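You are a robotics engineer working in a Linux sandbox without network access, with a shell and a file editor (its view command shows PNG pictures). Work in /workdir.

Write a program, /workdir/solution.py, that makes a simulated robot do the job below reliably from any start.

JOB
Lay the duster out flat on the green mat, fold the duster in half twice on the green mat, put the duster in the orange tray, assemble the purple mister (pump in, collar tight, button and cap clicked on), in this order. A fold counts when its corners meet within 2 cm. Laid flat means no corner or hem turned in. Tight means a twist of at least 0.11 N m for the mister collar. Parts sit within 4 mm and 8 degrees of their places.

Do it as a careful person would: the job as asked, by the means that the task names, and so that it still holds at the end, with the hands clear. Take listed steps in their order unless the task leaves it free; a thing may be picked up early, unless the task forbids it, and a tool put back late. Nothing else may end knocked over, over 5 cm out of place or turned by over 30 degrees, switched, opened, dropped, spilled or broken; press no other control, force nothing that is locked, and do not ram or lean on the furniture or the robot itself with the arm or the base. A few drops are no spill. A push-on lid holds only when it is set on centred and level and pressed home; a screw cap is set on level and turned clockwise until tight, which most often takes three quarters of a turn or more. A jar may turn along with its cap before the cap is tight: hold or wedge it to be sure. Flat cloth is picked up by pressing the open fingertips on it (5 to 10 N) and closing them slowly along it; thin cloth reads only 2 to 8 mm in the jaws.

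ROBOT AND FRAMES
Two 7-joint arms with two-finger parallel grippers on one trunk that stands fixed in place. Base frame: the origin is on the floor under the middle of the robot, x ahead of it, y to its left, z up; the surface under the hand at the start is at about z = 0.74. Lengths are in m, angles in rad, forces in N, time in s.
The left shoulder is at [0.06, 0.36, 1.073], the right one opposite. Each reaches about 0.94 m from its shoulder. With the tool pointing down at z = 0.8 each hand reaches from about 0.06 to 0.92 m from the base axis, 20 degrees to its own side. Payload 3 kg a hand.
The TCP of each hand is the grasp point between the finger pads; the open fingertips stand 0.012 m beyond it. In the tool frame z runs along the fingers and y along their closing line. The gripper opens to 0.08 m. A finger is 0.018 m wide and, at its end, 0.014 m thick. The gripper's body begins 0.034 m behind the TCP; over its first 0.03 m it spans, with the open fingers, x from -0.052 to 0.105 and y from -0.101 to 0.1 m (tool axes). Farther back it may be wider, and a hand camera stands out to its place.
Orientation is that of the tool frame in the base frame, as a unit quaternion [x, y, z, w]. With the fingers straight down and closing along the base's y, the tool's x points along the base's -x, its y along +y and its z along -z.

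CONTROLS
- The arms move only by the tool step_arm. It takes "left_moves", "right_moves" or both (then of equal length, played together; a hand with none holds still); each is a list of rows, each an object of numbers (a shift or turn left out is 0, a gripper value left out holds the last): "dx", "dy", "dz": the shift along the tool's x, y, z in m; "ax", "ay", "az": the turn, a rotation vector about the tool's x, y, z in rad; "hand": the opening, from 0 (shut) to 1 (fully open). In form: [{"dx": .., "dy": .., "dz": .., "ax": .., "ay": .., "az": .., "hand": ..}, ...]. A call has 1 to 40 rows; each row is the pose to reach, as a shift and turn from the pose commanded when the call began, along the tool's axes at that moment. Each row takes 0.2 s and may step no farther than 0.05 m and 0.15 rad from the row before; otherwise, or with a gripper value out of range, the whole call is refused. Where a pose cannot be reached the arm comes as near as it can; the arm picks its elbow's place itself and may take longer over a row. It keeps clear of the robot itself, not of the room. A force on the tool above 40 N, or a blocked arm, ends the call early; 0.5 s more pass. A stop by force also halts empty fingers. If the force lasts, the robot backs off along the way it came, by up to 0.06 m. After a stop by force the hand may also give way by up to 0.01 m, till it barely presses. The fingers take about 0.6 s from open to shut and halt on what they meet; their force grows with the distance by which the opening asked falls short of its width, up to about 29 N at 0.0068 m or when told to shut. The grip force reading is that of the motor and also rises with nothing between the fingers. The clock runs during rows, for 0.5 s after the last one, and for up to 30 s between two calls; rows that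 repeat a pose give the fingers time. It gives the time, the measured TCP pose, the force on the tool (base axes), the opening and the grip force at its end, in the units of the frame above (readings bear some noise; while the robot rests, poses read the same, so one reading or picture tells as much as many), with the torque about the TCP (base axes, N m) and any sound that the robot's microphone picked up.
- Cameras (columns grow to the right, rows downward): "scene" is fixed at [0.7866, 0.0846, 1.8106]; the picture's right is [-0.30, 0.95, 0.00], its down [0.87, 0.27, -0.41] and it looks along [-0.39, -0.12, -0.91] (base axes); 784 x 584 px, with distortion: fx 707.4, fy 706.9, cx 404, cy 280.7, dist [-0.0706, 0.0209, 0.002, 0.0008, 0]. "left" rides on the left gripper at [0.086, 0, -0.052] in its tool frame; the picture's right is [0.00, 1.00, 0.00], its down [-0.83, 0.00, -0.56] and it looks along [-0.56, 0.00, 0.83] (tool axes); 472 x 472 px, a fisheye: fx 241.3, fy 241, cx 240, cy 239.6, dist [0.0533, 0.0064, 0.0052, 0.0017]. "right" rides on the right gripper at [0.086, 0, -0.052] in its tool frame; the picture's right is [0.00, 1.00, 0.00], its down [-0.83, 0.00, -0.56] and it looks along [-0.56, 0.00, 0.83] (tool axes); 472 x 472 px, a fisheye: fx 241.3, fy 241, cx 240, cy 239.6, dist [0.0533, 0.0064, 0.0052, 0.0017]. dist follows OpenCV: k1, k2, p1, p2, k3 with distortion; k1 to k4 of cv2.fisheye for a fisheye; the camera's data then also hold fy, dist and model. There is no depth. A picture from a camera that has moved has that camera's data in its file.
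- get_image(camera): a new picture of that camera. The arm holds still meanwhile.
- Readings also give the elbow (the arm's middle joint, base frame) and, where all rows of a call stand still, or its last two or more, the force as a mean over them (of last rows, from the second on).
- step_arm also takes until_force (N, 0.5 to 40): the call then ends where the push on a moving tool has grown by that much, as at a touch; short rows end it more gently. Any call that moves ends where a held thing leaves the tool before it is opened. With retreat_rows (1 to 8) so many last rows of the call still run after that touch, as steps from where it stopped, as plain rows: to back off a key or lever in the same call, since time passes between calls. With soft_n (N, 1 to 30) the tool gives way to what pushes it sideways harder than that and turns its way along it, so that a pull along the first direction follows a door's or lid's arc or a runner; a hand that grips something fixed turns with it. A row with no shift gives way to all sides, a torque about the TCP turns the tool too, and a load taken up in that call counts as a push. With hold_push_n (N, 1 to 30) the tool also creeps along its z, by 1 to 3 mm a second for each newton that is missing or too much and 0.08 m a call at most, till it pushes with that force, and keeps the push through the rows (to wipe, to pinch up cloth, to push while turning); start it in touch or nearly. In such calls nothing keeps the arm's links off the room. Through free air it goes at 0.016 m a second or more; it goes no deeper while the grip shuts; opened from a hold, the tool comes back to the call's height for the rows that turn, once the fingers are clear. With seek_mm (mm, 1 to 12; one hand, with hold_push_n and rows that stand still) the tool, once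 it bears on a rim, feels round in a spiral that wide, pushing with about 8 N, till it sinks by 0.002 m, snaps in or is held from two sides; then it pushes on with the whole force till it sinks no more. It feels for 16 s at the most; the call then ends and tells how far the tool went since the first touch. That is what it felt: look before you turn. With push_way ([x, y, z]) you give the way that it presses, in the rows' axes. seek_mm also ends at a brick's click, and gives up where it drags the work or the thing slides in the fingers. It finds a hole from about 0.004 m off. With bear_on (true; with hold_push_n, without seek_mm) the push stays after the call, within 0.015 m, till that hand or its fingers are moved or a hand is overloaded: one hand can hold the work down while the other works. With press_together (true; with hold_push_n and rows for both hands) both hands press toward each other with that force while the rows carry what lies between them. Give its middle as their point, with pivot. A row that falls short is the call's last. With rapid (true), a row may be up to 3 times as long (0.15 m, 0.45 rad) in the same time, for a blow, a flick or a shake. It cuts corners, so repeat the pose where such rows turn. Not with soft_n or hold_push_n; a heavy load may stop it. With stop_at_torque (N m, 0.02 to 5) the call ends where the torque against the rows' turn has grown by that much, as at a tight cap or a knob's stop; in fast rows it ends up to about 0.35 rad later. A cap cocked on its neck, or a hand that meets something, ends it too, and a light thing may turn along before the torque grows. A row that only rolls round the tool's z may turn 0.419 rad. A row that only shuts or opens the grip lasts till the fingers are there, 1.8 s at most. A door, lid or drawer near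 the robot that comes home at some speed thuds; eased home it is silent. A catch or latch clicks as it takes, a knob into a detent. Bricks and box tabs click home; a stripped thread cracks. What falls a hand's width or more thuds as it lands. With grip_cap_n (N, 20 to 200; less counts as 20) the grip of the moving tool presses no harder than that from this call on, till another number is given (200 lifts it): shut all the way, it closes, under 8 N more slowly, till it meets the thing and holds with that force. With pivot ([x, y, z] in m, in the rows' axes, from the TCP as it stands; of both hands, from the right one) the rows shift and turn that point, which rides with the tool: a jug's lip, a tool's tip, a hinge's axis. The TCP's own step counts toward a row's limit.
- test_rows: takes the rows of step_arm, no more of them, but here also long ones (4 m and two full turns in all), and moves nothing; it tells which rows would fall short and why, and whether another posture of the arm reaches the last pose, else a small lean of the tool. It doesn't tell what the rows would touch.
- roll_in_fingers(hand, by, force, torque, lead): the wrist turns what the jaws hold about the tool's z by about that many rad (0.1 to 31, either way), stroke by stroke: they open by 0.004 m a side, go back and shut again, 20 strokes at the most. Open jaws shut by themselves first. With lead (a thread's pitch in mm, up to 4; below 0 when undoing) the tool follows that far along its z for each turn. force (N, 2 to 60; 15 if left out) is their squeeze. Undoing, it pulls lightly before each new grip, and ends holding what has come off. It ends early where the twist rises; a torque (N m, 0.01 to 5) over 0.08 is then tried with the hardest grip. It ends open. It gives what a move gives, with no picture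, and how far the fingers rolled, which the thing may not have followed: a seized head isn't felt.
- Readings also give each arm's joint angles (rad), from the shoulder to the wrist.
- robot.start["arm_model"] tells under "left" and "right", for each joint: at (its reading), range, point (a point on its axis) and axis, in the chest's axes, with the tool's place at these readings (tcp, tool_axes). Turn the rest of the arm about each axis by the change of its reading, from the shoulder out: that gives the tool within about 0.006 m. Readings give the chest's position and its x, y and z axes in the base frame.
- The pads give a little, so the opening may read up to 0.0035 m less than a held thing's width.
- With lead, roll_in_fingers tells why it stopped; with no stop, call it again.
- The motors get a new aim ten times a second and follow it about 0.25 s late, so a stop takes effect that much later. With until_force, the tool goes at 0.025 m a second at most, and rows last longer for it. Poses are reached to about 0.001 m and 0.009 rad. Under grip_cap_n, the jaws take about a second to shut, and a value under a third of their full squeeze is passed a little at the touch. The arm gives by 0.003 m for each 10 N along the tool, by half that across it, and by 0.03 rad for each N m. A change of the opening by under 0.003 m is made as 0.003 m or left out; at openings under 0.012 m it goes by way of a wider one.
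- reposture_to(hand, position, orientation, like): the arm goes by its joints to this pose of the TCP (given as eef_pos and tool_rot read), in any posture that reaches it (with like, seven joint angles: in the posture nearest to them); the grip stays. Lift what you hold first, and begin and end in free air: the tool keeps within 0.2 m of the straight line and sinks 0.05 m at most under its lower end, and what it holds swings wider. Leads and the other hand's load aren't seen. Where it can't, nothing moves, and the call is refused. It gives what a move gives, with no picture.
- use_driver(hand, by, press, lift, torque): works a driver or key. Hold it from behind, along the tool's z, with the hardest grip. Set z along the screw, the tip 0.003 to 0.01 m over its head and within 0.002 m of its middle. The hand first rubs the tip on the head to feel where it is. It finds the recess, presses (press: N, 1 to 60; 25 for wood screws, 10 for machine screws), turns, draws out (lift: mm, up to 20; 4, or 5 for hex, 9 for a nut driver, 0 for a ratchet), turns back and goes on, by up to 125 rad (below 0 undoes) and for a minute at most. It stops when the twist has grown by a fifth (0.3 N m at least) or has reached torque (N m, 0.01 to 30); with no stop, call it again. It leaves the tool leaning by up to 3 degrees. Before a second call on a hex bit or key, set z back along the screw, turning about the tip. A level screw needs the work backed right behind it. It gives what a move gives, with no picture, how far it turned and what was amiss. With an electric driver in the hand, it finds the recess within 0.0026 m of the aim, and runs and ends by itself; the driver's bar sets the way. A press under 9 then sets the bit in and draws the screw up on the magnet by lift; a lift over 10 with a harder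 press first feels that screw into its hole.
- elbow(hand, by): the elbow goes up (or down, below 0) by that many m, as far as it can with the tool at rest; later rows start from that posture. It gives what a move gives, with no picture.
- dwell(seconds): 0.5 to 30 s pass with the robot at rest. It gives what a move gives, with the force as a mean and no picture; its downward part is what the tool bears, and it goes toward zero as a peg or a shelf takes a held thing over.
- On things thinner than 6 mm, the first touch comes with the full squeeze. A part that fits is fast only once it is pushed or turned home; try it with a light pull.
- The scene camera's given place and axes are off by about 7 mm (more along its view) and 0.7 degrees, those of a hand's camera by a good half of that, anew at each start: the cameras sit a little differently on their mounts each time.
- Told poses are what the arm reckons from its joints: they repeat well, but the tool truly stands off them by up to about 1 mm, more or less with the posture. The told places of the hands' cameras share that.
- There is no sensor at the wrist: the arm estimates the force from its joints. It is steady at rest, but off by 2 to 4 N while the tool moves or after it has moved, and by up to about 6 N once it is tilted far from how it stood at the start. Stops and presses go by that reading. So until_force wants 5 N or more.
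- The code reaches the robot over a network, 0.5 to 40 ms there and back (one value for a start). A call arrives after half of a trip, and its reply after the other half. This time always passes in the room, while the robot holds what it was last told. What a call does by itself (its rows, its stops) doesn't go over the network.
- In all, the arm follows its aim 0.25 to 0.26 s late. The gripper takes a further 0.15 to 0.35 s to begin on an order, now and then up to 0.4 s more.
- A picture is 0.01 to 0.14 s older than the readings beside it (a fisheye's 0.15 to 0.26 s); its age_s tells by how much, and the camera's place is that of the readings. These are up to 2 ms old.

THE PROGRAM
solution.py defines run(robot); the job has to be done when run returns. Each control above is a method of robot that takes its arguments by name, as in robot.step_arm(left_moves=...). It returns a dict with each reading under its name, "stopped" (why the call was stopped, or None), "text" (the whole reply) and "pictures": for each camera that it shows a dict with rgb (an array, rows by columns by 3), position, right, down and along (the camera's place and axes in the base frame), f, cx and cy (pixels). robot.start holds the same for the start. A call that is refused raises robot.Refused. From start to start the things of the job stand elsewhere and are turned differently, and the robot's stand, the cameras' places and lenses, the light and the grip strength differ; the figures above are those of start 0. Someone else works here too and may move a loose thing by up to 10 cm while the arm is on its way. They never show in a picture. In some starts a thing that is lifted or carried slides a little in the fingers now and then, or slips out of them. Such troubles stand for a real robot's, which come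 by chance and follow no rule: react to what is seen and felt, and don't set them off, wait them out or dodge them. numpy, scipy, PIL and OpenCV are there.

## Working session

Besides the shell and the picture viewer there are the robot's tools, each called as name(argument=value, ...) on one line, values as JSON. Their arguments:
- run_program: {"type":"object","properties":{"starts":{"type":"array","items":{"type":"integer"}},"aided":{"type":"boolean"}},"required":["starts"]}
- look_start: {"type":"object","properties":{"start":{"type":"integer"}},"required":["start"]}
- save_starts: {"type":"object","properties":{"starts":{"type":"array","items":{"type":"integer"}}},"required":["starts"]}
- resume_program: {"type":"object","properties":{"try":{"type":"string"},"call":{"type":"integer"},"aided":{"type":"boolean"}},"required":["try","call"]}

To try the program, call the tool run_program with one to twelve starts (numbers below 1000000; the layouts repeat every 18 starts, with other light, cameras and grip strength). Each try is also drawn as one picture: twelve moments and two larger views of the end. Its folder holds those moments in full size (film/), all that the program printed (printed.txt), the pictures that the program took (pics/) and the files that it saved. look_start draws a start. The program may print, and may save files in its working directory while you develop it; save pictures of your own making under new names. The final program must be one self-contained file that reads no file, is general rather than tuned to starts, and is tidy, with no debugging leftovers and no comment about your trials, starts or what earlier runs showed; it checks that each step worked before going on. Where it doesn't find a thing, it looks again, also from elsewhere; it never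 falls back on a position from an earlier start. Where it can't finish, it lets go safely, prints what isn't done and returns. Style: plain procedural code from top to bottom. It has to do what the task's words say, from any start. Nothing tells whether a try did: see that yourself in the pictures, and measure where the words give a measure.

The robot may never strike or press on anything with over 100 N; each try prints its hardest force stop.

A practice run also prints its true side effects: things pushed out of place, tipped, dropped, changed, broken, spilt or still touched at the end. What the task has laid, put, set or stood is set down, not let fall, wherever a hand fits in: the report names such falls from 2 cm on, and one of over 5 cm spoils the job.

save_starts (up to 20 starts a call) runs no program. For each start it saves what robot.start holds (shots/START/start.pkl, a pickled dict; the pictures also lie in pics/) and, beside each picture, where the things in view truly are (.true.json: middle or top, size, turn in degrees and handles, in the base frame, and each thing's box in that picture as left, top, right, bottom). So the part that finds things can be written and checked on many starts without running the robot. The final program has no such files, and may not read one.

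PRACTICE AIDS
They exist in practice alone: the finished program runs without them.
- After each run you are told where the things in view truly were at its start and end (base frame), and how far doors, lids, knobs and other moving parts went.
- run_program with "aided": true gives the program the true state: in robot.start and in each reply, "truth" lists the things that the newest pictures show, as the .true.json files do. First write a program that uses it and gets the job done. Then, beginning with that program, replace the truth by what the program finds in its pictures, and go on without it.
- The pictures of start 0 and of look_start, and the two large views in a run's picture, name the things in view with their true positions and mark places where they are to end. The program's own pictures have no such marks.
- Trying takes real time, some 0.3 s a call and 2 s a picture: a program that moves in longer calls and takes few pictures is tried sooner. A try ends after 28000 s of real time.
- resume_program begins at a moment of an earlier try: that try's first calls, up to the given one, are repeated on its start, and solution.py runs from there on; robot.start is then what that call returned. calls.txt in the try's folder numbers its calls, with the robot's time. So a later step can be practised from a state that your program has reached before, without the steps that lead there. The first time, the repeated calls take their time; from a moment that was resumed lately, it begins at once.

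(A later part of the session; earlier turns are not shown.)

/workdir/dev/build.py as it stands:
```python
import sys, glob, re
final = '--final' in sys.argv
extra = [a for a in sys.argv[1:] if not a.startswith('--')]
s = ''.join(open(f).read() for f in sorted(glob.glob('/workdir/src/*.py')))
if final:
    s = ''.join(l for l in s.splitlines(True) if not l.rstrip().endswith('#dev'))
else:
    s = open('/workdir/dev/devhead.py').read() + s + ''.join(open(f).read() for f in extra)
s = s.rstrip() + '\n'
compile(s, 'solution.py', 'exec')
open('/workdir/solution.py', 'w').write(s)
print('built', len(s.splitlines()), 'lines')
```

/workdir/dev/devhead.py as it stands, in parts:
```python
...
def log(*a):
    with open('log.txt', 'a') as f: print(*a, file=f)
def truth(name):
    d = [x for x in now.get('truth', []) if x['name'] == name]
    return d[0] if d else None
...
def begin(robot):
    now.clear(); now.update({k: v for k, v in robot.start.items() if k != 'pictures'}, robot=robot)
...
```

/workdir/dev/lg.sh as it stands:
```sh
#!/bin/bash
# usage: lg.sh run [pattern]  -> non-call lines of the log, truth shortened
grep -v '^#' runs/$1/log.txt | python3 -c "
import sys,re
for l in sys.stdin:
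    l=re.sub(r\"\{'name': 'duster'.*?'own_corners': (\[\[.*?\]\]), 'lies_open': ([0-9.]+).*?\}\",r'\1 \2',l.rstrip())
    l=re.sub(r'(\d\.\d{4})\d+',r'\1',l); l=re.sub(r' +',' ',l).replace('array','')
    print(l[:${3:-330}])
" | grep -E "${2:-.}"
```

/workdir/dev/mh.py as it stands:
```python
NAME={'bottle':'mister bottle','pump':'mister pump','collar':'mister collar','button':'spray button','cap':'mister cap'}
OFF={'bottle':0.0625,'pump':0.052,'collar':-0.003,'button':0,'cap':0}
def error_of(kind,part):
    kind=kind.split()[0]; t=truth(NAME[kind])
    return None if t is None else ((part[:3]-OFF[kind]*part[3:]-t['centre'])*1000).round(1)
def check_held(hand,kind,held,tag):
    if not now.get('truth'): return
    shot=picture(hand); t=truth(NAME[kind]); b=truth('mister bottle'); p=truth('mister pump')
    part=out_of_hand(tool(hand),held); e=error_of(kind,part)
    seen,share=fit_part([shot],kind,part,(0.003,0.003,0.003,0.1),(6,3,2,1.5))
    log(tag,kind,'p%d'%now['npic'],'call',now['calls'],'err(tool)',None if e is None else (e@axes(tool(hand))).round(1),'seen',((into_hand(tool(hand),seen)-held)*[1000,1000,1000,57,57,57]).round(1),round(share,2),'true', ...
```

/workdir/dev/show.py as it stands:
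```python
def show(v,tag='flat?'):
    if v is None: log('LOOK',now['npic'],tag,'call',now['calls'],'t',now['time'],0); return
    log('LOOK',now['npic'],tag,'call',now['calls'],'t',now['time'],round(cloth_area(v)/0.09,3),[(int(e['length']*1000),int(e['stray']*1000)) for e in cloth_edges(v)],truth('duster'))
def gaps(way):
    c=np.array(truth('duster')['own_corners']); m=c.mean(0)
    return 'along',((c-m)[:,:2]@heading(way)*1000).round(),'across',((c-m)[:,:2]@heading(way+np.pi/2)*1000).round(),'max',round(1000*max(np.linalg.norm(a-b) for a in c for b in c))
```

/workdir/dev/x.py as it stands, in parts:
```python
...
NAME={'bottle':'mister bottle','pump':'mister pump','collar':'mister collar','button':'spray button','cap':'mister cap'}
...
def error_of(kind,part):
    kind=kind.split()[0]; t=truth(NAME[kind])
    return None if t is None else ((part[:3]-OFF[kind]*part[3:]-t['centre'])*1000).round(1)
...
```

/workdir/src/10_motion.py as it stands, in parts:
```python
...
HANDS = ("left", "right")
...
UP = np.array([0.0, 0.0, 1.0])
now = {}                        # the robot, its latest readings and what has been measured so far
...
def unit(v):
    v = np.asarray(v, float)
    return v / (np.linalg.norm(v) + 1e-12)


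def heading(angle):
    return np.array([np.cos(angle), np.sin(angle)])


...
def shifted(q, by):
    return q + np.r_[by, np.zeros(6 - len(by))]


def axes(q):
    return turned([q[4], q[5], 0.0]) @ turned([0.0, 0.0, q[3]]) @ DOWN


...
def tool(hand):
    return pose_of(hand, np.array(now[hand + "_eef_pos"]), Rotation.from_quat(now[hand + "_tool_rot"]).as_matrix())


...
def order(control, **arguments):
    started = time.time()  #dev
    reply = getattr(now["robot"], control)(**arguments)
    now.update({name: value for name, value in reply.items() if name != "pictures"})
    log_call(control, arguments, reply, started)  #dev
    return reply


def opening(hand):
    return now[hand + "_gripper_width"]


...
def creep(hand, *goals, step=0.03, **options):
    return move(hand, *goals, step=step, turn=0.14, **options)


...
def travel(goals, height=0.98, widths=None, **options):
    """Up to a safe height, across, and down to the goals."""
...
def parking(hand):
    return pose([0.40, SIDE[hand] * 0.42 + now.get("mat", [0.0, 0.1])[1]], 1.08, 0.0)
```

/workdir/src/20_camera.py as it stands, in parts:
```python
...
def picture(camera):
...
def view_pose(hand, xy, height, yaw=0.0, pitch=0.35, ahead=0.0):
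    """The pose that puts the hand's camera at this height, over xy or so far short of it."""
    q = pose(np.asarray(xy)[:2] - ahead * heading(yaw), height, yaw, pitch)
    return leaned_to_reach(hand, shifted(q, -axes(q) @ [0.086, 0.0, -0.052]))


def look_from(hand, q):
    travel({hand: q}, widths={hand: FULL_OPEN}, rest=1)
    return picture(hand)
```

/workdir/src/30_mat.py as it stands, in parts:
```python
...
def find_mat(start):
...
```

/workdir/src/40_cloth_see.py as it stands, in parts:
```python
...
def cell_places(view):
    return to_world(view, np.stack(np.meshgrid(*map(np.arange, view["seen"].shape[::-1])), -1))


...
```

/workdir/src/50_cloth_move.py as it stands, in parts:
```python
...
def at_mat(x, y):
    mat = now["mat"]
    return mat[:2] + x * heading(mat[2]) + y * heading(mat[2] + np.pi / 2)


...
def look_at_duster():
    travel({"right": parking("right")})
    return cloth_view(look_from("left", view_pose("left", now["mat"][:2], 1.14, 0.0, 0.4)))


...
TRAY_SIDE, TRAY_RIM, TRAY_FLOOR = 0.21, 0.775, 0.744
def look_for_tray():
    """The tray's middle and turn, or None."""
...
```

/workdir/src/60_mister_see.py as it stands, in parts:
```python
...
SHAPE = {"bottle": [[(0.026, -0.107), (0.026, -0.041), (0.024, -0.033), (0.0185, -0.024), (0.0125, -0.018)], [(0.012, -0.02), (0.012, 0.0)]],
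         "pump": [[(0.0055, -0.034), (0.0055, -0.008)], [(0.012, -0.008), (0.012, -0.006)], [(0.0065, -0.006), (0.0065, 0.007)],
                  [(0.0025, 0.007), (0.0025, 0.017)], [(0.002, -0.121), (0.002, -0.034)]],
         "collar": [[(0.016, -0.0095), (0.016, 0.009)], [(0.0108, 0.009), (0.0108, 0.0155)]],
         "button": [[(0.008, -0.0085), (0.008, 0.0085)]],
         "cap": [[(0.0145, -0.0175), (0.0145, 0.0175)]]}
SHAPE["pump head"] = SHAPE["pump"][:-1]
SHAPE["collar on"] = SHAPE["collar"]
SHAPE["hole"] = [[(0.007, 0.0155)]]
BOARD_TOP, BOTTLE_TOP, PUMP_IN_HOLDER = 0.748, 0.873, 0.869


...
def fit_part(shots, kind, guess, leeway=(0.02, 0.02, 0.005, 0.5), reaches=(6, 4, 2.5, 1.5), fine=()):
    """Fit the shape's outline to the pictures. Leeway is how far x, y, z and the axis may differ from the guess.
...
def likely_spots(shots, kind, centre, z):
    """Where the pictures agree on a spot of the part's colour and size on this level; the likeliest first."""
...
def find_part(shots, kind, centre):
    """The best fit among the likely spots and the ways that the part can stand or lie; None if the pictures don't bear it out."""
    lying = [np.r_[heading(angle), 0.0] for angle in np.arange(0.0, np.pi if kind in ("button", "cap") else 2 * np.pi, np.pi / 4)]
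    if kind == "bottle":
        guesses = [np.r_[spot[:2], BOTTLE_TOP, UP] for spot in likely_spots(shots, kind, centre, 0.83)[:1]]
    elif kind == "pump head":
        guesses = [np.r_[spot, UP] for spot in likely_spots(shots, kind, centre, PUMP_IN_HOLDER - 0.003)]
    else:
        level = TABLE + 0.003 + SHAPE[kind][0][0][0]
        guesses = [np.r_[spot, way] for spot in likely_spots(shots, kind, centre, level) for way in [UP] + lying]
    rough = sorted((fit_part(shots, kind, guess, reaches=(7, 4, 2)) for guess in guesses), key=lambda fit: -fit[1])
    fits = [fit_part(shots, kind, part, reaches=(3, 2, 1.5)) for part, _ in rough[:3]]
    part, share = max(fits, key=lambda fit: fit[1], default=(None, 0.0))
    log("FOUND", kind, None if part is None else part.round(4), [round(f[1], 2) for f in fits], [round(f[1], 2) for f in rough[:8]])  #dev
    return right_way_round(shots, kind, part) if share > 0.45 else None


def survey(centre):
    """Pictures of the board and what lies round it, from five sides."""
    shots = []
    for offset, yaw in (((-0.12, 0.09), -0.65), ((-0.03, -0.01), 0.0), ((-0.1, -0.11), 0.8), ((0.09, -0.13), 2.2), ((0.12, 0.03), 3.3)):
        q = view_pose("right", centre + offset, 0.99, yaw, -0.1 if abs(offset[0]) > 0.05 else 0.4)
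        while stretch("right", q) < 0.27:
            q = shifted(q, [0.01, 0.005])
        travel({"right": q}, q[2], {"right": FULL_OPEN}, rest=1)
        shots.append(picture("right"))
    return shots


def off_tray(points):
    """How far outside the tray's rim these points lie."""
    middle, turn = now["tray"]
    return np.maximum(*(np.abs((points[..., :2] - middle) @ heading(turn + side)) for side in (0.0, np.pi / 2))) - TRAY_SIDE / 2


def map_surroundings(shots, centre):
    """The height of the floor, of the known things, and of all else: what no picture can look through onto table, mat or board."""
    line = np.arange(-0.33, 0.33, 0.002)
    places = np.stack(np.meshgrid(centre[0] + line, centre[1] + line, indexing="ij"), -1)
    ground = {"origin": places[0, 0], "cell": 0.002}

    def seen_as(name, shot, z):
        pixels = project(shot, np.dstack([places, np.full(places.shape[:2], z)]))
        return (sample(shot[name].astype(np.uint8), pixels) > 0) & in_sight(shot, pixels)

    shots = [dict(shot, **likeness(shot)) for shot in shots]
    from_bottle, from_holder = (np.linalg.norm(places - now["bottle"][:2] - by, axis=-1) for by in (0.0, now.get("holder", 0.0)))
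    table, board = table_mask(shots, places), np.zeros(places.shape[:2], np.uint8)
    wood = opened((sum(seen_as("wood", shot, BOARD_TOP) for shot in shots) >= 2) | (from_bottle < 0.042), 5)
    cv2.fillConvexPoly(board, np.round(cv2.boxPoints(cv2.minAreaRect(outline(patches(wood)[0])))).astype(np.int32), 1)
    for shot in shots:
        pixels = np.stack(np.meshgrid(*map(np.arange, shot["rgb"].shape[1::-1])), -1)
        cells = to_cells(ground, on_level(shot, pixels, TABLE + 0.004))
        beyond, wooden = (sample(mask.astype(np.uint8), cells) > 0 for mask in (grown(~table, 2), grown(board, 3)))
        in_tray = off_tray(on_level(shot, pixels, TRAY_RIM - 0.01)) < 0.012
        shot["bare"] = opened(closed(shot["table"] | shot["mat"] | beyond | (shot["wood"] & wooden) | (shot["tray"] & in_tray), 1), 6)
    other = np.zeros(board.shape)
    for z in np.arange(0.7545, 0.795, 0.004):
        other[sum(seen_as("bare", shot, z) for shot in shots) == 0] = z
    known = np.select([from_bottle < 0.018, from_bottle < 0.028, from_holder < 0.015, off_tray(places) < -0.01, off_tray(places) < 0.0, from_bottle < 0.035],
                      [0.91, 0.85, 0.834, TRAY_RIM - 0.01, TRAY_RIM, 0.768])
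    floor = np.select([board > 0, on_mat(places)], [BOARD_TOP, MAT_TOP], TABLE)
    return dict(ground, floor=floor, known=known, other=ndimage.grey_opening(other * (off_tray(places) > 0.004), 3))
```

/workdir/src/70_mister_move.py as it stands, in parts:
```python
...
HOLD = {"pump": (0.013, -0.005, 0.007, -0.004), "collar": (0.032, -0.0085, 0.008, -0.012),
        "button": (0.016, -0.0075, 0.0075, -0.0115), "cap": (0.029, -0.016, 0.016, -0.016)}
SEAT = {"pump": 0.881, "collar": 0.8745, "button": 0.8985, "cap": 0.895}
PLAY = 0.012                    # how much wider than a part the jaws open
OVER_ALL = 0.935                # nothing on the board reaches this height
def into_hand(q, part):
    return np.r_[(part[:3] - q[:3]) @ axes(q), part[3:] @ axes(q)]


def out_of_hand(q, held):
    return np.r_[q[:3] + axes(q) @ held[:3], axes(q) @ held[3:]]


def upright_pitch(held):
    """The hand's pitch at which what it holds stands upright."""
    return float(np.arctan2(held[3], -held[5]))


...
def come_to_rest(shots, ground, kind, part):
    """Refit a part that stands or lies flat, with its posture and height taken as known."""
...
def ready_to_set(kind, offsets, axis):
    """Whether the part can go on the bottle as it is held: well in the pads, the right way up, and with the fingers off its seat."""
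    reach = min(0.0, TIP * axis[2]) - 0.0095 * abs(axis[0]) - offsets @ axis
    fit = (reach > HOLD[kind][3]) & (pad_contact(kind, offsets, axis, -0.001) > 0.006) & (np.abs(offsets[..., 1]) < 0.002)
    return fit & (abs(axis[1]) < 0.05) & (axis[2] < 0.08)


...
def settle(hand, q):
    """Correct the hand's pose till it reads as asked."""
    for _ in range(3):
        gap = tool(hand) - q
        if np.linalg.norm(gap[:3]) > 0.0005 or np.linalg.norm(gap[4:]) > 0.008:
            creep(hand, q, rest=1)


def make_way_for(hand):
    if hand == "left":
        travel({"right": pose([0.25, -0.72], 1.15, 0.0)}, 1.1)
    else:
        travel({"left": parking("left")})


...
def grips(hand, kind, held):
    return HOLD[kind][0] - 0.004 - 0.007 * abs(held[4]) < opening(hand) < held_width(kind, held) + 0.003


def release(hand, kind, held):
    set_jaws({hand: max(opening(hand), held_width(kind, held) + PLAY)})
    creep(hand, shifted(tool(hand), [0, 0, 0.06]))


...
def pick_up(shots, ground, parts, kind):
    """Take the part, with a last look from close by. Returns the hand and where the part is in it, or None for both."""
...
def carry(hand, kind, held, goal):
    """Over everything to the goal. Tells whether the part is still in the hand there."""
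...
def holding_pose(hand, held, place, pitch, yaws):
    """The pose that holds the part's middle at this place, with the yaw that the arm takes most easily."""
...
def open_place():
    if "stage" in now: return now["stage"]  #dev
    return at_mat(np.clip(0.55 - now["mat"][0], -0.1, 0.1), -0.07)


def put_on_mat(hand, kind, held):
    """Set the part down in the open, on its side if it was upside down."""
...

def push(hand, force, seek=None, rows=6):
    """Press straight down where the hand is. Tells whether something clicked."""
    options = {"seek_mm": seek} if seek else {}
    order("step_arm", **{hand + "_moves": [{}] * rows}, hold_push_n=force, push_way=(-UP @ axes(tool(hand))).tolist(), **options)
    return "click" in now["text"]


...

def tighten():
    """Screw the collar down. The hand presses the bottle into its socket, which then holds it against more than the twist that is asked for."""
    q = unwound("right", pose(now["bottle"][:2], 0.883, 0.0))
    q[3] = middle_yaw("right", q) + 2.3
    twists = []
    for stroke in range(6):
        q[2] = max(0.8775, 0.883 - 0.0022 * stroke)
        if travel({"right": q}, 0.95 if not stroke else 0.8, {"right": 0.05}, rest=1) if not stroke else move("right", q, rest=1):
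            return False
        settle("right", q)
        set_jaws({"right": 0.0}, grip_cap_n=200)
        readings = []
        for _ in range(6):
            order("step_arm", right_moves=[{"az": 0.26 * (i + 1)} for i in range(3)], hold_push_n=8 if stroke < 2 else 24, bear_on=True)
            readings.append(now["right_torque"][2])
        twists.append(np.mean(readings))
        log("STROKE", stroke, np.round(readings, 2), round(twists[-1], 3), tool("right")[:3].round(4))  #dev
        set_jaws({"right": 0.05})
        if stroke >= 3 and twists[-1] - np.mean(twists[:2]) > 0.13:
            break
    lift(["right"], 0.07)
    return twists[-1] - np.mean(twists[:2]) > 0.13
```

```bash
cd /workdir && cp src/70_mister_move.py dev/old70.py && python3 - <<'EOF'
import re
p='src/60_mister_see.py'; s=open(p).read()
s=s.replace('''SHAPE["pump head"] = SHAPE["pump"][:-1]
SHAPE["collar on"] = SHAPE["collar"]
SHAPE["hole"] = [[(0.007, 0.0155)]]
BOARD_TOP, BOTTLE_TOP, PUMP_IN_HOLDER = 0.748, 0.873, 0.869
''','''SHAPE.update({"pump head": SHAPE["pump"][:-1], "pump on": SHAPE["pump"][1:-1], "collar on": SHAPE["collar"],
              "button on": SHAPE["button"], "cap on": SHAPE["cap"], "hole": [[(0.007, 0.0155)]]})
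BOARD_TOP, BOTTLE_TOP, PUMP_IN_HOLDER = 0.748, 0.873, 0.869
SEAT = {"pump": 0.881, "collar": 0.8745, "button": 0.899, "cap": 0.8955}
COLLAR_TIGHT = 0.8685
''')
s=s.replace('''def survey(centre):''','''def seat(kind):
    return np.r_[now["bottle"][:2], SEAT[kind], UP]


def on_bottle(shots, kind):
    """The part as it sits on the bottle, or None."""
    part, share = fit_part(shots, kind + " on", seat(kind), (0.003, 0.003, 0.008, 0.15), (6, 4, 2, 1.5))
    log("ON", kind, ((part - seat(kind)) * [1000, 1000, 1000, 57, 57, 57]).round(1), round(share, 2), error_of(kind, part))  #dev
    return part if share > 0.5 else None


def look_for_bottle():
    for spot in (at_mat(-0.05, -0.3), at_mat(0.0, -0.5), at_mat(0.15, -0.3), at_mat(0.0, 0.0)):
        shots = [look_from("right", view_pose("right", spot + by, 1.1, 0.0, 0.3)) for by in ([0.0, 0.07], [0.0, -0.07])]
        bottle = find_part(shots, "bottle", spot)
        if bottle is not None:
            return bottle
    return None


def survey(centre):''')
s=s.replace('''    known = np.select([from_bottle < 0.018, from_bottle < 0.028, from_holder < 0.015, off_tray(places) < -0.01, off_tray(places) < 0.0, from_bottle < 0.035],
                      [0.91, 0.85, 0.834, TRAY_RIM - 0.01, TRAY_RIM, 0.768])''','''    known = np.select([from_bottle < 0.013, from_bottle < 0.028, from_holder < 0.015, off_tray(places) < -0.01, off_tray(places) < 0.0, from_bottle < 0.035],
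                      [BOTTLE_TOP, 0.85, 0.834, TRAY_RIM - 0.01, TRAY_RIM, 0.768])''')
s=s.replace('''        guesses = [np.r_[spot[:2], BOTTLE_TOP, UP] for spot in likely_spots(shots, kind, centre, 0.83)[:1]]
''','''        guesses = [np.r_[spot[:2], BOTTLE_TOP, UP] for spot in likely_spots(shots, kind, centre, 0.83)[:1]]
''')
open(p,'w').write(s)

p='src/70_mister_move.py'; s=open(p).read()
s=s.replace('''SEAT = {"pump": 0.881, "collar": 0.8745, "button": 0.8985, "cap": 0.895}
''','''RIM = {"pump": 0.03, "collar": 0.038, "button": 0.0125, "cap": 0.0335}         # so far over its seat a part is still free
TOLERANCE = {"pump": 0.002, "collar": 0.0008, "button": 0.0006, "cap": 0.0012}  # so far aside it still goes on
''')
s=s.replace("(axis[2] < 0.08)","(axis[2] < -0.6)")
a=s.index('def push(hand, force'); b=s.index('def tighten():')
s=s[:a]+'''def push(hand, force, rows=6):
    """Press straight down where the hand is. Tells whether something snapped."""
    order("step_arm", **{hand + "_moves": [{}] * rows}, hold_push_n=force, push_way=(-UP @ axes(tool(hand))).tolist())
    return "snap" in now["text"]


def look_at_held(hand, kind, held):
    """A picture, and where it shows the part to be in the hand."""
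    shot = picture(hand)
    part, share = fit_part([shot], kind, out_of_hand(tool(hand), held), (0.003, 0.003, 0.003, 0.1), (), (6, 3, 2, 1.5))
    seen = into_hand(tool(hand), part)
    log("HELD", kind, "p%d" % now["npic"], ((seen - held) * [1000, 1000, 1000, 57, 57, 57]).round(1), round(share, 2), "err felt", in_tool(hand, kind, out_of_hand(tool(hand), held)), "seen", in_tool(hand, kind, part))  #dev
    keep_note(kind=kind, hand=hand, held=held, bottle=now["bottle"])  #dev
    if share < 0.4 or (np.linalg.norm((seen - held)[:3]) < 0.002 and np.linalg.norm((seen - held)[3:]) < 0.06):
        return shot, held
    return shot, np.r_[seen[0], 0.0, seen[2], unit(seen[3:] * [1, 0, 1])]


def over_seat(hand, kind, held, yaws):
    return holding_pose(hand, held, seat(kind)[:3], upright_pitch(held), yaws)


def feel_home(hand, kind, q):
    """Lower the part. Where it stops short of its seat, lift it a little and try the likeliest spot that is left."""
    line = np.arange(-0.006, 0.006, 0.0001)
    spots = np.stack(np.meshgrid(line, line, indexing="ij"), -1)
    chance = (1 + (spots @ heading(q[3]) / 0.002) ** 2 + (spots @ heading(q[3] + np.pi / 2) / 0.001) ** 2) ** -2.5
    height = RIM[kind]
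    for _ in range(45):
        best = np.argmax(ndimage.gaussian_filter(chance, TOLERANCE[kind] / 0.0002))
        aim = shifted(q, spots.reshape(-1, 2)[best])
        creep(hand, shifted(aim, [0, 0, height]), rest=1)
        settle(hand, shifted(aim, [0, 0, height]))
        creep(hand, shifted(aim, [0, 0, -0.004]), step=0.0025, until_force=5)
        snapped = "snap" in now["text"]
        log("PECK", kind, ((aim - q)[:2] * 1000).round(1), ((tool(hand) - q)[:3] * 1000).round(1), now[hand + "_force"], snapped)  #dev
        if now.get("truth"): picture(hand); log("  TRUE", kind, true_offset(kind))  #dev
        if not snapped and (kind == "collar" or kind != "pump" and tool(hand)[2] < q[2] + 0.004):
            snapped = push(hand, 8 if kind == "collar" else 14)
            log("PUSHED", kind, ((tool(hand) - q)[:3] * 1000).round(1), now[hand + "_force"], snapped)  #dev
        if snapped or (kind in ("pump", "collar") and tool(hand)[2] < q[2] + 0.003):
            return True
        if opening(hand) < HOLD[kind][0] - 0.005:
            break
        chance *= 1 - 0.85 * np.exp(-(np.linalg.norm(spots - (tool(hand) - q)[:2], axis=-1) / TOLERANCE[kind]) ** 4)
        height = min(RIM[kind], tool(hand)[2] - q[2] + 0.003)
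        creep(hand, np.r_[tool(hand)[:2], q[2] + height, q[3:]])
    return False


def set_on(hand, kind, held):
    """Bring the part over the bottle, aim by the hand's camera, and lower it to its seat.
    Returns whether it got there, and how it is held."""
    above = 0.135 if kind == "pump" else RIM[kind] + 0.04
    yaws, shots = np.arange(0.0, 2 * np.pi, np.pi / 8), []
    for _ in range(3):
        q = over_seat(hand, kind, held, yaws) if ready_to_set(kind, held[:3], held[3:]) else None
        if q is None or not carry(hand, kind, held, shifted(q, [0, 0, above])):
            return False, held
        before, yaws = held, [q[3]]
        shot, held = look_at_held(hand, kind, held)
        if held is before:
            break
    if creep(hand, shifted(q, [0, 0, RIM[kind]]), rest=1, until_force=6):
        return False, held
    shots = [shot, look_at_held(hand, kind, held)[0]]
    name, z = ("bottle", BOTTLE_TOP) if kind in ("pump", "collar") else ("collar on", COLLAR_TIGHT)
    target, share = fit_part(shots, name, np.r_[now["bottle"][:2], z, UP], (0.001, 0.001, 0.001, 0.003), (8, 4, 2, 1.5))
    log("AIM", kind, q.round(3), ((target - now["bottle"])[:2] * 1000).round(1), round(share, 2), error_of(name, target), "survey", error_of("bottle", now["bottle"]))  #dev
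    return feel_home(hand, kind, shifted(q, (target - now["bottle"])[:2])), held


'''+s[b:]
s+='''

def fit_on(shots, centre, parts, kind):
    """One try at the part. Returns where to look for it next."""
    ground = map_surroundings(shots, centre)
    parts = {name: come_to_rest(shots, ground, name, part) for name, part in parts.items()}
    hand, held = pick_up(shots, ground, parts, kind)
    if hand is None:
        return centre
    done, held = set_on(hand, kind, held)
    if done:
        release(hand, kind, held)
        centre = board_middle()
    elif grips(hand, kind, held):
        put_on_mat(hand, kind, held)
        centre = open_place()
    else:
        centre = tool(hand)[:2]
    make_way_for("right")
    return centre


def board_middle():
    return now["bottle"][:2] + [-0.04, -0.075]


def assemble_mister():
    """Returns the parts that are not on the bottle."""
    missing, centre, misses = ["pump", "collar", "button", "cap"], board_middle(), 0
    while missing and misses < 9:
        shots = survey(centre)
        parts = {}
        if np.linalg.norm(centre - board_middle()) < 0.02:
            bottle = find_part(shots, "bottle", centre)
            now["bottle"] = now["bottle"] if bottle is None else np.r_[bottle[:2], BOTTLE_TOP, UP]
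            part = on_bottle(shots, missing[0])
            if part is not None and np.linalg.norm((part - seat(missing[0]))[:2]) < 0.003 and part[2] < SEAT[missing[0]] + 0.004 and part[5] > 0.99:
                log("SEATED", missing[0])  #dev
                if missing[0] != "collar" or tighten():
                    missing, misses = missing[1:], 0
                if missing[:1] not in (["collar"], ["cap"]) or misses:
                    misses += 1
                    continue
            elif part is not None:
                parts[missing[0]] = part
        for kind in missing:
            part = parts.get(kind, None)
            part = find_part(shots, "pump head" if kind == "pump" else kind, centre) if part is None else part
            if part is not None:
                parts[kind] = part
        if "pump" in parts and "holder" not in now:
            now["holder"] = (parts["pump"][:3] - 0.036 * parts["pump"][3:] - now["bottle"][:3])[:2]
        misses += 1
        if missing[0] in parts:
            centre = fit_on(shots, centre, parts, missing[0])
        else:
            centre = (board_middle(), open_place(), board_middle() + [0.2, -0.1])[misses % 3]
    return missing
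'''
open(p,'w').write(s)
EOF
cat >> dev/mh.py <<'EOF'
def in_tool(hand,kind,part):
    e=error_of(kind,part)
    return None if e is None else (e@axes(tool(hand))).round(1)
def keep_note(**k):
    pickle.dump(k,open(f"n{now['npic']:03d}.pkl",'wb'))
def true_offset(kind):
    t=truth(NAME[kind]); b=truth('mister bottle'); p=truth('mister pump')
    if t is None or b is None: return None
    return ((np.array(t['centre'])-b['centre'])[:2]*1000).round(1), t['centre'][2], t['tilt'], 'bottle', b['centre'][:2], b['tilt'], 'pump', p and (((np.array(p['centre'])-b['centre'])[:2]*1000).round(1), p['tilt'])
def dev_stage():
    view=look_at_duster(); pts=cell_places(view)[view['mask']][::20]
    c=[at_mat(x,y) for x in np.arange(-0.15,0.16,0.03) for y in np.arange(-0.13,0.14,0.03)]
    c=[p for p in c if 0.42<p[0]<0.62 and p[1]<0.2]
    now['stage']=max(c,key=lambda p:min(np.linalg.norm(pts-p,axis=1).min(),0.11)-0.1*p[1])
    log('STAGE',now['stage'],np.linalg.norm(pts-now['stage'],axis=1).min())
EOF
cat > dev/m8.py <<'EOF'
def run(robot):
    begin(robot); find_mat(robot.start); dev_stage()
    make_way_for('right')
    now['tray']=look_for_tray(); now['bottle']=look_for_bottle()
    log('BOTTLE',error_of('bottle',now['bottle']))
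    left=assemble_mister(); log('MISSING',left); print('missing',left)
    travel({h:parking(h) for h in HANDS},1.05)
EOF
cat dev/show.py dev/mh.py dev/m8.py > dev/x.py; python3 dev/build.py dev/x.py
```

```text
built 1759 lines
```

```bash
cd /workdir && python3 - <<'EOF'
p='src/70_mister_move.py'; s=open(p).read()
s=s.replace('''def fit_on(shots, centre, parts, kind):
    """One try at the part. Returns where to look for it next."""
    ground = map_surroundings(shots, centre)
    parts = {name: come_to_rest(shots, ground, name, part) for name, part in parts.items()}
''','''def fit_on(shots, centre, parts, kind):
    """One try at the part. Returns where to look for it next."""
    ground = map_surroundings(shots, centre)
    parts = {name: come_to_rest(shots, ground, name, part) for name, part in parts.items()}
    parts.update({name: seat(name) for name in SEAT if list(SEAT).index(name) < list(SEAT).index(kind)})
''')
open(p,'w').write(s)
EOF
python3 dev/build.py dev/x.py
```

```text
built 1760 lines
```

run_program(starts=[0,2,6,13], aided=true)

```text
start 0: the program ran to its end; ended at 871 s after 765 calls; force stops 3, the hardest at 43 N; side effects: none; picture: runs/048_start0/film.png
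truly, at the start (base frame, m): duster middle [0.553, 0.104, 0.759], its own corners [[0.503, 0.028, 0.744], [0.453, 0.104, 0.749], [0.626, 0.138, 0.744], [0.663, 0.053, 0.745]], 32% lying open; green mat top [0.525, 0.068, 0.743], turned 90.0 degrees; duster tray top [0.64, -0.265, 0.744], turned -94.0 degrees; mister pump middle [0.459, -0.335, 0.817], turned -90.0 degrees; mister collar middle [0.368, -0.254, 0.76], turned -96.0 degrees; spray button middle [0.353, -0.185, 0.756], turned -23.0 degrees; mister cap middle [0.404, -0.337, 0.762], turned -43.0 degrees; mister bottle middle [0.44, -0.188, 0.81], turned -90.0 degrees; turmeric pot middle [0.375, -0.425, 0.767], turned 90.0 degrees; salt pot middle [0.455, -0.425, 0.767], turned 90.0 degrees; mister board middle [0.425, -0.25, 0.786], turned -90.0 degrees; coriander pot middle [0.535, -0.425, 0.767], turned 90.0 degrees; cardamom pot middle [0.375, -0.507, 0.767], turned 90.0 degrees; pepper pot middle [0.455, -0.507, 0.767], turned 90.0 degrees; chilli pot middle [0.535, -0.507, 0.767], turned 90.0 degrees; cumin pot middle [0.615, -0.425, 0.767], turned 90.0 degrees
truly, at the end (base frame, m): duster middle [0.553, 0.104, 0.759], its own corners [[0.503, 0.028, 0.744], [0.453, 0.104, 0.749], [0.626, 0.138, 0.744], [0.663, 0.053, 0.745]], 32% lying open; green mat top [0.525, 0.068, 0.743], turned 90.0 degrees; duster tray top [0.64, -0.265, 0.744], turned -94.0 degrees; mister pump middle [0.62, -0.061, 0.825], turned 102.0 degrees; mister collar middle [0.62, -0.061, 0.867], turned 85.0 degrees; spray button middle [0.62, -0.061, 0.894], turned 61.0 degrees; mister cap middle [0.62, -0.061, 0.891], turned 52.0 degrees; turmeric pot middle [0.375, -0.425, 0.767], turned 90.0 degrees; salt pot middle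 [0.455, -0.425, 0.767], turned 90.0 degrees; brown carton back bottom flap middle [0.396, 0.52, 0.751], turned to 0.0 degrees (shut 90.0, open 0.0); brown carton right bottom flap middle [0.4, 0.49, 0.744], turned to -0.0 degrees (shut 90.0, open 0.0); brown carton back wall middle [0.485, 0.52, 0.751], turned to 178.0 degrees (shut 90.0, open 0.0); mister board middle [0.427, -0.249, 0.786], turned -90.0 degrees; brown carton right wall middle [0.485, 0.49, 0.744], turned to 2.0 degrees (shut 90.0, open 0.0); coriander pot middle [0.535, -0.425, 0.767], turned 90.0 degrees; cardamom pot middle [0.375, -0.507, 0.767], turned 90.0 degrees
truly, parts that move: brown carton back bottom flap turns from 90 (shut) to 0 (open) degrees: 0 at the start, 0 to 0 on the way, 0 at the end; brown carton right bottom flap turns from 90 (shut) to 0 (open) degrees: -0 at the start, -0 to -0 on the way, -0 at the end; brown carton back wall turns from 90 (shut) to 0 (open) degrees: 178 at the start, 178 to 178 on the way, 178 at the end; brown carton right wall turns from 90 (shut) to 0 (open) degrees: 2 at the start, 2 to 2 on the way, 2 at the end; brown carton back top flap turns from 90 (shut) to 0 (open) degrees: 0 at the start, 0 to 0 on the way, 0 at the end; brown carton right top flap turns from 90 (shut) to 0 (open) degrees: -0 at the start, -0 to -0 on the way, -0 at the end; brown carton front bottom flap turns from 90 (shut) to 0 (open) degrees: 0 at the start, 0 to 0 on the way, 0 at the end; brown carton left bottom flap turns from 90 (shut) to 0 (open) degrees: 0 at the start, 0 to 0 on the way, 0 at the end
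missing ['cap']

start 2: the program ran to its end; ended at 321 s after 223 calls; force stops 1, the hardest at 40 N; side effects: none; picture: runs/048_start2/film.png
truly, at the start (base frame, m): duster middle [0.567, 0.147, 0.767], its own corners [[0.52, 0.11, 0.744], [0.502, 0.176, 0.754], [0.664, 0.186, 0.744], [0.619, 0.108, 0.744]], 21% lying open; green mat top [0.575, 0.118, 0.743], turned 90.0 degrees; duster tray top [0.727, -0.222, 0.744], turned -92.0 degrees; mister pump middle [0.509, -0.285, 0.817], turned -90.0 degrees; mister collar middle [0.417, -0.316, 0.757], turned -159.0 degrees; spray button middle [0.37, -0.204, 0.748], turned 92.0 degrees; mister cap middle [0.373, -0.128, 0.754], turned 116.0 degrees; salt pot middle [0.505, -0.375, 0.767], turned 90.0 degrees; turmeric pot middle [0.425, -0.375, 0.767], turned 90.0 degrees; coriander pot middle [0.585, -0.375, 0.767], turned 90.0 degrees; mister bottle middle [0.49, -0.138, 0.81], turned -90.0 degrees; blue tape gun middle [0.568, 0.384, 0.769], turned 0.0 degrees; pepper pot middle [0.505, -0.457, 0.767], turned 90.0 degrees; cardamom pot middle [0.425, -0.457, 0.767], turned 90.0 degrees; chilli pot middle [0.585, -0.457, 0.767], turned 90.0 degrees; mister board middle [0.475, -0.2, 0.786], turned -90.0 degrees
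truly, at the end (base frame, m): duster middle [0.567, 0.147, 0.767], its own corners [[0.52, 0.11, 0.744], [0.502, 0.176, 0.754], [0.664, 0.186, 0.744], [0.619, 0.108, 0.744]], 21% lying open; green mat top [0.575, 0.118, 0.743], turned 90.0 degrees; duster tray top [0.727, -0.222, 0.744], turned -92.0 degrees; mister pump middle [0.498, -0.005, 0.751], turned -95.0 degrees; mister collar middle [0.417, -0.316, 0.757], turned -159.0 degrees; spray button middle [0.37, -0.204, 0.748], turned 92.0 degrees; mister cap middle [0.373, -0.128, 0.754], turned 116.0 degrees; turmeric pot middle [0.425, -0.375, 0.767], turned 90.0 degrees; brown carton back bottom flap middle [0.446, 0.57, 0.751], turned to 0.0 degrees (shut 90.0, open 0.0); mister bottle middle [0.49, -0.138, 0.81], turned -90.0 degrees; salt pot middle [0.505, -0.375, 0.767], turned 90.0 degrees; brown carton right bottom flap middle [0.45, 0.54, 0.744], turned to -0.0 degrees (shut 90.0, open 0.0); cardamom pot middle [0.425, -0.457, 0.767], turned 90.0 degrees; mister board middle [0.475, -0.2, 0.786], turned -90.0 degrees; brown carton back wall middle [0.535, 0.57, 0.751], turned to 178.0 degrees (shut 90.0, open 0.0); brown carton right wall middle [0.535, 0.54, 0.744], turned to 2.0 degrees (shut 90.0, open 0.0)
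truly, parts that move: brown carton back bottom flap turns from 90 (shut) to 0 (open) degrees: 0 at the start, 0 to 0 on the way, 0 at the end; brown carton right bottom flap turns from 90 (shut) to 0 (open) degrees: -0 at the start, -0 to -0 on the way, -0 at the end; brown carton back wall turns from 90 (shut) to 0 (open) degrees: 178 at the start, 178 to 178 on the way, 178 at the end; brown carton right wall turns from 90 (shut) to 0 (open) degrees: 2 at the start, 2 to 2 on the way, 2 at the end; brown carton front bottom flap turns from 90 (shut) to 0 (open) degrees: 0 at the start, 0 to 0 on the way, 0 at the end; brown carton left bottom flap turns from 90 (shut) to 0 (open) degrees: 0 at the start, 0 to 0 on the way, 0 at the end; brown carton back top flap turns from 90 (shut) to 0 (open) degrees: 0 at the start, 0 to 0 on the way, 0 at the end
missing ['pump', 'collar', 'button', 'cap']

start 6: the program ran to its end; ended at 762 s after 571 calls; force stops 1, the hardest at 48 N; side effects: none; picture: runs/048_start6/film.png
truly, at the start (base frame, m): duster middle [0.496, 0.126, 0.764], its own corners [[0.473, 0.079, 0.744], [0.434, 0.136, 0.754], [0.575, 0.151, 0.744], [0.564, 0.084, 0.745]], 19% lying open; green mat top [0.475, 0.068, 0.743], turned 90.0 degrees; duster tray top [0.623, -0.262, 0.744], turned -93.0 degrees; mister pump middle [0.409, -0.335, 0.817], turned -90.0 degrees; mister collar middle [0.35, -0.326, 0.76], turned -174.0 degrees; spray button middle [0.4, -0.274, 0.756], turned 136.0 degrees; mister cap middle [0.334, -0.216, 0.762], turned 87.0 degrees; coriander pot middle [0.485, -0.425, 0.767], turned 90.0 degrees; cumin pot middle [0.565, -0.425, 0.767], turned 90.0 degrees; salt pot middle [0.405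, -0.425, 0.767], turned 90.0 degrees; spice spoon middle [0.636, -0.43, 0.779], turned -90.0 degrees; chilli pot middle [0.485, -0.507, 0.767], turned 90.0 degrees; pepper pot middle [0.405, -0.507, 0.767], turned 90.0 degrees; spice spoon middle [0.636, -0.5, 0.779], turned -90.0 degrees; turmeric pot middle [0.325, -0.425, 0.767], turned 90.0 degrees; mister bottle middle [0.39, -0.188, 0.81], turned -90.0 degrees
truly, at the end (base frame, m): duster middle [0.496, 0.126, 0.764], its own corners [[0.473, 0.079, 0.744], [0.434, 0.136, 0.754], [0.575, 0.151, 0.744], [0.564, 0.084, 0.745]], 19% lying open; green mat top [0.475, 0.068, 0.743], turned 90.0 degrees; duster tray top [0.623, -0.262, 0.744], turned -93.0 degrees; mister collar middle [0.377, -0.236, 0.872], turned -106.0 degrees; mister cap middle [0.374, -0.246, 0.894], turned -41.0 degrees; mister bottle middle [0.384, -0.21, 0.817], turned -2.0 degrees; salt pot middle [0.405, -0.425, 0.767], turned 90.0 degrees; turmeric pot middle [0.325, -0.425, 0.767], turned 90.0 degrees; coriander pot middle [0.485, -0.425, 0.767], turned 90.0 degrees; brown carton back wall middle [0.435, 0.52, 0.751], turned to 178.0 degrees (shut 90.0, open 0.0); brown carton back bottom flap middle [0.346, 0.52, 0.751], turned to 0.0 degrees (shut 90.0, open 0.0); brown carton right wall middle [0.435, 0.49, 0.744], turned to 2.0 degrees (shut 90.0, open 0.0); brown carton right bottom flap middle [0.35, 0.49, 0.744], turned to -0.0 degrees (shut 90.0, open 0.0); mister board middle [0.375, -0.251, 0.786], turned -90.0 degrees; pepper pot middle [0.405, -0.507, 0.767], turned 90.0 degrees; brown carton back top flap middle [0.524, 0.52, 0.751], turned to 0.0 degrees (shut 90.0, open 0.0)
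truly, parts that move: brown carton back wall turns from 90 (shut) to 0 (open) degrees: 178 at the start, 178 to 178 on the way, 178 at the end; brown carton back bottom flap turns from 90 (shut) to 0 (open) degrees: 0 at the start, 0 to 0 on the way, 0 at the end; brown carton right wall turns from 90 (shut) to 0 (open) degrees: 2 at the start, 2 to 2 on the way, 2 at the end; brown carton right bottom flap turns from 90 (shut) to 0 (open) degrees: -0 at the start, -0 to -0 on the way, -0 at the end; brown carton back top flap turns from 90 (shut) to 0 (open) degrees: 0 at the start, 0 to 0 on the way, 0 at the end; brown carton right top flap turns from 90 (shut) to 0 (open) degrees: -0 at the start, -0 to -0 on the way, -0 at the end; brown carton front bottom flap turns from 90 (shut) to 0 (open) degrees: 0 at the start, 0 to 0 on the way, 0 at the end; brown carton left wall turns from 90 (shut) to 0 (open) degrees: 2 at the start, 2 to 2 on the way, 2 at the end
missing ['cap']

start 13: the program ran to its end; ended at 901 s after 831 calls; force stops 0; side effects: none; picture: runs/048_start13/film.png
truly, at the start (base frame, m): duster middle [0.596, 0.2, 0.763], its own corners [[0.551, 0.163, 0.744], [0.524, 0.226, 0.766], [0.673, 0.2, 0.744], [0.639, 0.179, 0.745]], 19% lying open; green mat top [0.575, 0.218, 0.743], turned 90.0 degrees; duster tray top [0.701, -0.115, 0.744], turned -99.0 degrees; mister pump middle [0.509, -0.185, 0.817], turned -90.0 degrees; mister collar middle [0.384, -0.057, 0.752], turned -127.0 degrees; spray button middle [0.562, -0.187, 0.748], turned 91.0 degrees; mister cap middle [0.363, -0.181, 0.754], turned 67.0 degrees; spice spoon middle [0.736, -0.28, 0.779], turned -90.0 degrees; cumin pot middle [0.665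, -0.275, 0.767], turned 90.0 degrees; coriander pot middle [0.585, -0.275, 0.767], turned 90.0 degrees; spice spoon middle [0.736, -0.35, 0.779], turned -90.0 degrees; chilli pot middle [0.585, -0.357, 0.767], turned 90.0 degrees; orange tray middle [0.701, -0.115, 0.757], turned -99.0 degrees; spoon rest middle [0.735, -0.315, 0.753], turned -90.0 degrees; salt pot middle [0.505, -0.275, 0.767], turned 90.0 degrees; pepper pot middle [0.505, -0.357, 0.767], turned 90.0 degrees
truly, at the end (base frame, m): duster middle [0.596, 0.2, 0.763], its own corners [[0.551, 0.163, 0.744], [0.524, 0.226, 0.766], [0.673, 0.2, 0.744], [0.639, 0.179, 0.745]], 19% lying open; green mat top [0.575, 0.218, 0.743], turned 90.0 degrees; duster tray top [0.701, -0.115, 0.744], turned -99.0 degrees; mister pump middle [0.491, -0.037, 0.83], turned -7.0 degrees; mister collar middle [0.492, -0.037, 0.872], turned -62.0 degrees; spray button middle [0.491, -0.037, 0.899], turned 123.0 degrees; mister cap middle [0.492, -0.037, 0.896], turned -102.0 degrees; turmeric pot middle [0.425, -0.275, 0.767], turned 90.0 degrees; brown carton back bottom flap middle [0.446, 0.67, 0.751], turned to 0.0 degrees (shut 90.0, open 0.0); mister bottle middle [0.492, -0.037, 0.81], turned -5.0 degrees; salt pot middle [0.505, -0.275, 0.767], turned 90.0 degrees; brown carton right bottom flap middle [0.45, 0.64, 0.744], turned to -0.0 degrees (shut 90.0, open 0.0); cardamom pot middle [0.425, -0.357, 0.767], turned 90.0 degrees; mister board middle [0.476, -0.098, 0.786], turned -90.0 degrees; brown carton back wall middle [0.535, 0.67, 0.751], turned to 178.0 degrees (shut 90.0, open 0.0); brown carton right wall middle [0.535, 0.64, 0.744], turned to 2.0 degrees (shut 90.0, open 0.0)
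truly, parts that move: brown carton back bottom flap turns from 90 (shut) to 0 (open) degrees: 0 at the start, 0 to 0 on the way, 0 at the end; brown carton right bottom flap turns from 90 (shut) to 0 (open) degrees: -0 at the start, -0 to -0 on the way, -0 at the end; brown carton back wall turns from 90 (shut) to 0 (open) degrees: 178 at the start, 178 to 178 on the way, 178 at the end; brown carton right wall turns from 90 (shut) to 0 (open) degrees: 2 at the start, 2 to 2 on the way, 2 at the end; brown carton front bottom flap turns from 90 (shut) to 0 (open) degrees: 0 at the start, 0 to 0 on the way, 0 at the end; brown carton back top flap turns from 90 (shut) to 0 (open) degrees: 0 at the start, 0 to 0 on the way, 0 at the end; brown carton left bottom flap turns from 90 (shut) to 0 (open) degrees: 0 at the start, 0 to 0 on the way, 0 at the end
missing []
```

```bash
cd /workdir; dev/lg.sh 048_start2 . 230 | grep -v HOLLOW | head -40
```

```text
mat [ 0.5746 0.1183 -0.0042 0.1946] mounts [-0.001 0.0014 -0.0091 -0.0029 -0.0005 0.0068] [ 0.006 -0.0025 -0.0033 0.0088 0.0006 -0.0144] points [141, 199, 106, 180, 152, 165, 120, 189] rms 0.43
STAGE [ 0.4240 -0.0111] 0.1200
TRAYBOX 10 [ 0.7250 -0.2233] [0.2127 0.2077 0.2127 0.2077] {'name': 'duster tray', 'top': [0.727, -0.222, 0.744], 'size': [0.196, 0.196], 'yaw': -92.0}
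FOUND bottle [ 0.4882 -0.1369 0.8735 0.0105 -0.0083 0.9999] [0.92] [0.92]
BOTTLE [-2.5 1.6 1. ]
FOUND bottle [ 0.4906 -0.1361 0.8717 0.0032 0.0068 1. ] [0.93] [0.93]
ON pump [-0.4 0. -2.6 2.8 -2.1 -0.1] 0.14 [-21.3 150.8 9.5]
FOUND pump head [ 0.5089 -0.2867 0.8678 -0.0213 -0.0531 0.9984] [0.68, 0.23, 0.18] [0.67, 0.23, 0.17, 0.11]
FOUND collar [ 0.4164 -0.3137 0.7519 -0.0438 -0.4164 0.9081] [1.06, 0.67, 0.63] [1.06, 0.67, 0.63, 0.61, 0.59, 0.56, 0.55, 0.54]
FOUND button [ 0.3684 -0.2017 0.7473 -0.0271 0.0203 0.9994] [0.9, 0.62, 0.6] [0.9, 0.61, 0.59, 0.57, 0.54, 0.35, 0.31, 0.31]
FOUND cap [ 0.3723 -0.1259 0.7544 -0.4324 0.9017 0.0083] [0.96, 0.96, 0.63] [0.96, 0.96, 0.6, 0.42, 0.38, 0.37, 0.33, 0.33]
PLAN pump right [ 0.509 -0.287 0.877 1.058 0.004 0.007] fit 6.99 clear 0.015 held [-0. 0. 0.009 0.0567 -0. -0.9984] ready True
CLOSE pump p18 [-1.1 1.3 0.2] 0.92 [ 1.7 2.6 -0.8] [ 1. 1. -1.1] False
GRIPPED pump p19 call 73 err(tool) [-1.7 1.3 1. ] seen [ 2.6 1.1 -2.6 1. -0.8 0.1] 0.4 true ([0.51, -0.285, 0.817], 2) bottle [0.49, -0.138] pump [0.51, -0.285, 0.817]
HELD pump p20 [ 2.8 0.6 -2.1 -0.1 0.2 -0. ] 0.65 err felt [-1.7 0.6 0.9] seen [ 1.2 1. -1.1]
FOUND pump head [ 0.3718 -0.2995 0.8812 0.0446 -0.4076 0.9121] [0.17, 0.15, 0.08] [0.18, 0.11, 0.07, 0.03]
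FOUND collar [ 0.416 -0.3161 0.7536 -0.9475 0.2237 0.2285] [0.69, 0.66, 0.65] [0.68, 0.66, 0.66, 0.65, 0.65, 0.62, 0.61, 0.61]
FOUND button [ 0.3668 -0.2037 0.747 0.0065 0.0061 1. ] [0.76, 0.58, 0.56] [0.76, 0.57, 0.56, 0.54, 0.53, 0.52, 0.51, 0.48]
FOUND cap [ 0.3706 -0.1279 0.7544 -0.4204 0.9073 0.0071] [0.87, 0.87, 0.6] [0.87, 0.87, 0.55, 0.38, 0.33, 0.26, 0.25, 0.22]
FOUND pump head [ 0.5901 -0.6302 0.8588 -0.0662 0.4075 0.9108] [0.46, 0.26, 0.21] [0.44, 0.26, 0.22, 0.11]
FOUND collar [ 0.4159 -0.3107 0.7516 -0.0922 -0.3926 0.9151] [0.91, 0.77, 0.67] [0.93, 0.78, 0.66, 0.65, 0.65, 0.64, 0.63, 0.58]
FOUND button [ 0.3659 -0.1982 0.7467 0.2605 -0.3249 0.9092] [0.58, 0.55, 0.57] [0.54, 0.53, 0.51, 0.5, 0.44, 0.4, 0.4, 0.35]
FOUND cap [ 0.3677 -0.1254 0.7445 -0.6869 0.5121 -0.5157] [0.69, 0.76, 0.74] [0.71, 0.61, 0.61, 0.41, 0.35, 0.35, 0.29, 0.29]
PLAN pump right [ 0.589 -0.627 0.867 0.426 -0.413 -0.084] fit 6.89 clear 0.015 held [ 0. -0. 0.009 -0.0168 0. -0.9999] ready True
CLOSE pump p31 [-1.7 -0.3 -0. ] 0.06 [ 93.8 -646.7 60.4] [ 95.6 -646.4 60.5] False
FOUND pump head [ 0.5911 -0.6221 0.8633 -0.0349 0.3788 0.9248] [0.4, 0.19, 0.18] [0.34, 0.24, 0.18, 0.13]
FOUND collar [ 0.4178 -0.3112 0.7518 -0.2445 -0.321 0.915 ] [0.92, 0.72, 0.65] [0.84, 0.73, 0.65, 0.65, 0.64, 0.64, 0.63, 0.58]
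FOUND button [ 0.3718 -0.2025 0.7496 -0.4992 0.6362 -0.5882] [0.59, 0.6, 0.59] [0.53, 0.49, 0.49, 0.43, 0.38, 0.37, 0.34, 0.34]
FOUND cap [ 0.376 -0.127 0.7584 -0.335 0.9185 0.2101] [0.65, 0.75, 0.5] [0.64, 0.62, 0.49, 0.46, 0.41, 0.4, 0.4, 0.4]
FOUND pump head [ 0.3732 -0.3042 0.8784 0.0699 -0.3937 0.9166] [0.19, 0.16, 0.06] [0.19, 0.15, 0.06, 0.04]
FOUND collar [ 0.4166 -0.3186 0.7509 -0.9637 0.0878 0.252 ] [0.71, 0.62, 0.63] [0.67, 0.63, 0.63, 0.62, 0.61, 0.61, 0.61, 0.61]
FOUND button [ 0.3669 -0.2035 0.7473 0.027 0.0013 0.9996] [0.72, 0.6, 0.54] [0.72, 0.61, 0.56, 0.54, 0.54, 0.53, 0.53, 0.51]
FOUND cap [ 0.3706 -0.128 0.7549 -0.4236 0.9058 -0.0028] [0.87, 0.87, 0.56] [0.87, 0.87, 0.56, 0.32, 0.31, 0.3, 0.25, 0.23]
FOUND pump head [ 0.5913 -0.6215 0.8642 -0.0335 0.4284 0.903 ] [0.38, 0.29, 0.14] [0.35, 0.21, 0.14, 0.13]
FOUND collar [ 0.417 -0.3109 0.7519 -0.1806 -0.358 0.9161] [0.96, 0.75, 0.72] [0.89, 0.75, 0.68, 0.64, 0.64, 0.63, 0.63, 0.58]
FOUND button [ 0.3678 -0.1987 0.7465 -0.4657 0.73 -0.5003] [0.67, 0.64, 0.54] [0.65, 0.59, 0.49, 0.47, 0.35, 0.35, 0.35, 0.34]
FOUND cap [ 0.376 -0.1277 0.7582 -0.3763 0.9102 0.173 ] [0.68, 0.74, 0.57] [0.7, 0.64, 0.51, 0.49, 0.39, 0.36, 0.35, 0.32]
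FOUND bottle [ 0.4906 -0.1359 0.8716 0.0043 0.0066 1. ] [0.92] [0.92]
ON pump [-0.5 -0.9 -2.7 -1.6 -2.4 -0.1] 0.15 [ -6.5 -129.7 75.3]
FOUND pump head [ 0.6299 -0.3322 0.8776 -0.2844 0.4209 0.8614] [0.27, 0.14, 0.15] [0.2, 0.15, 0.13, 0.12]
```

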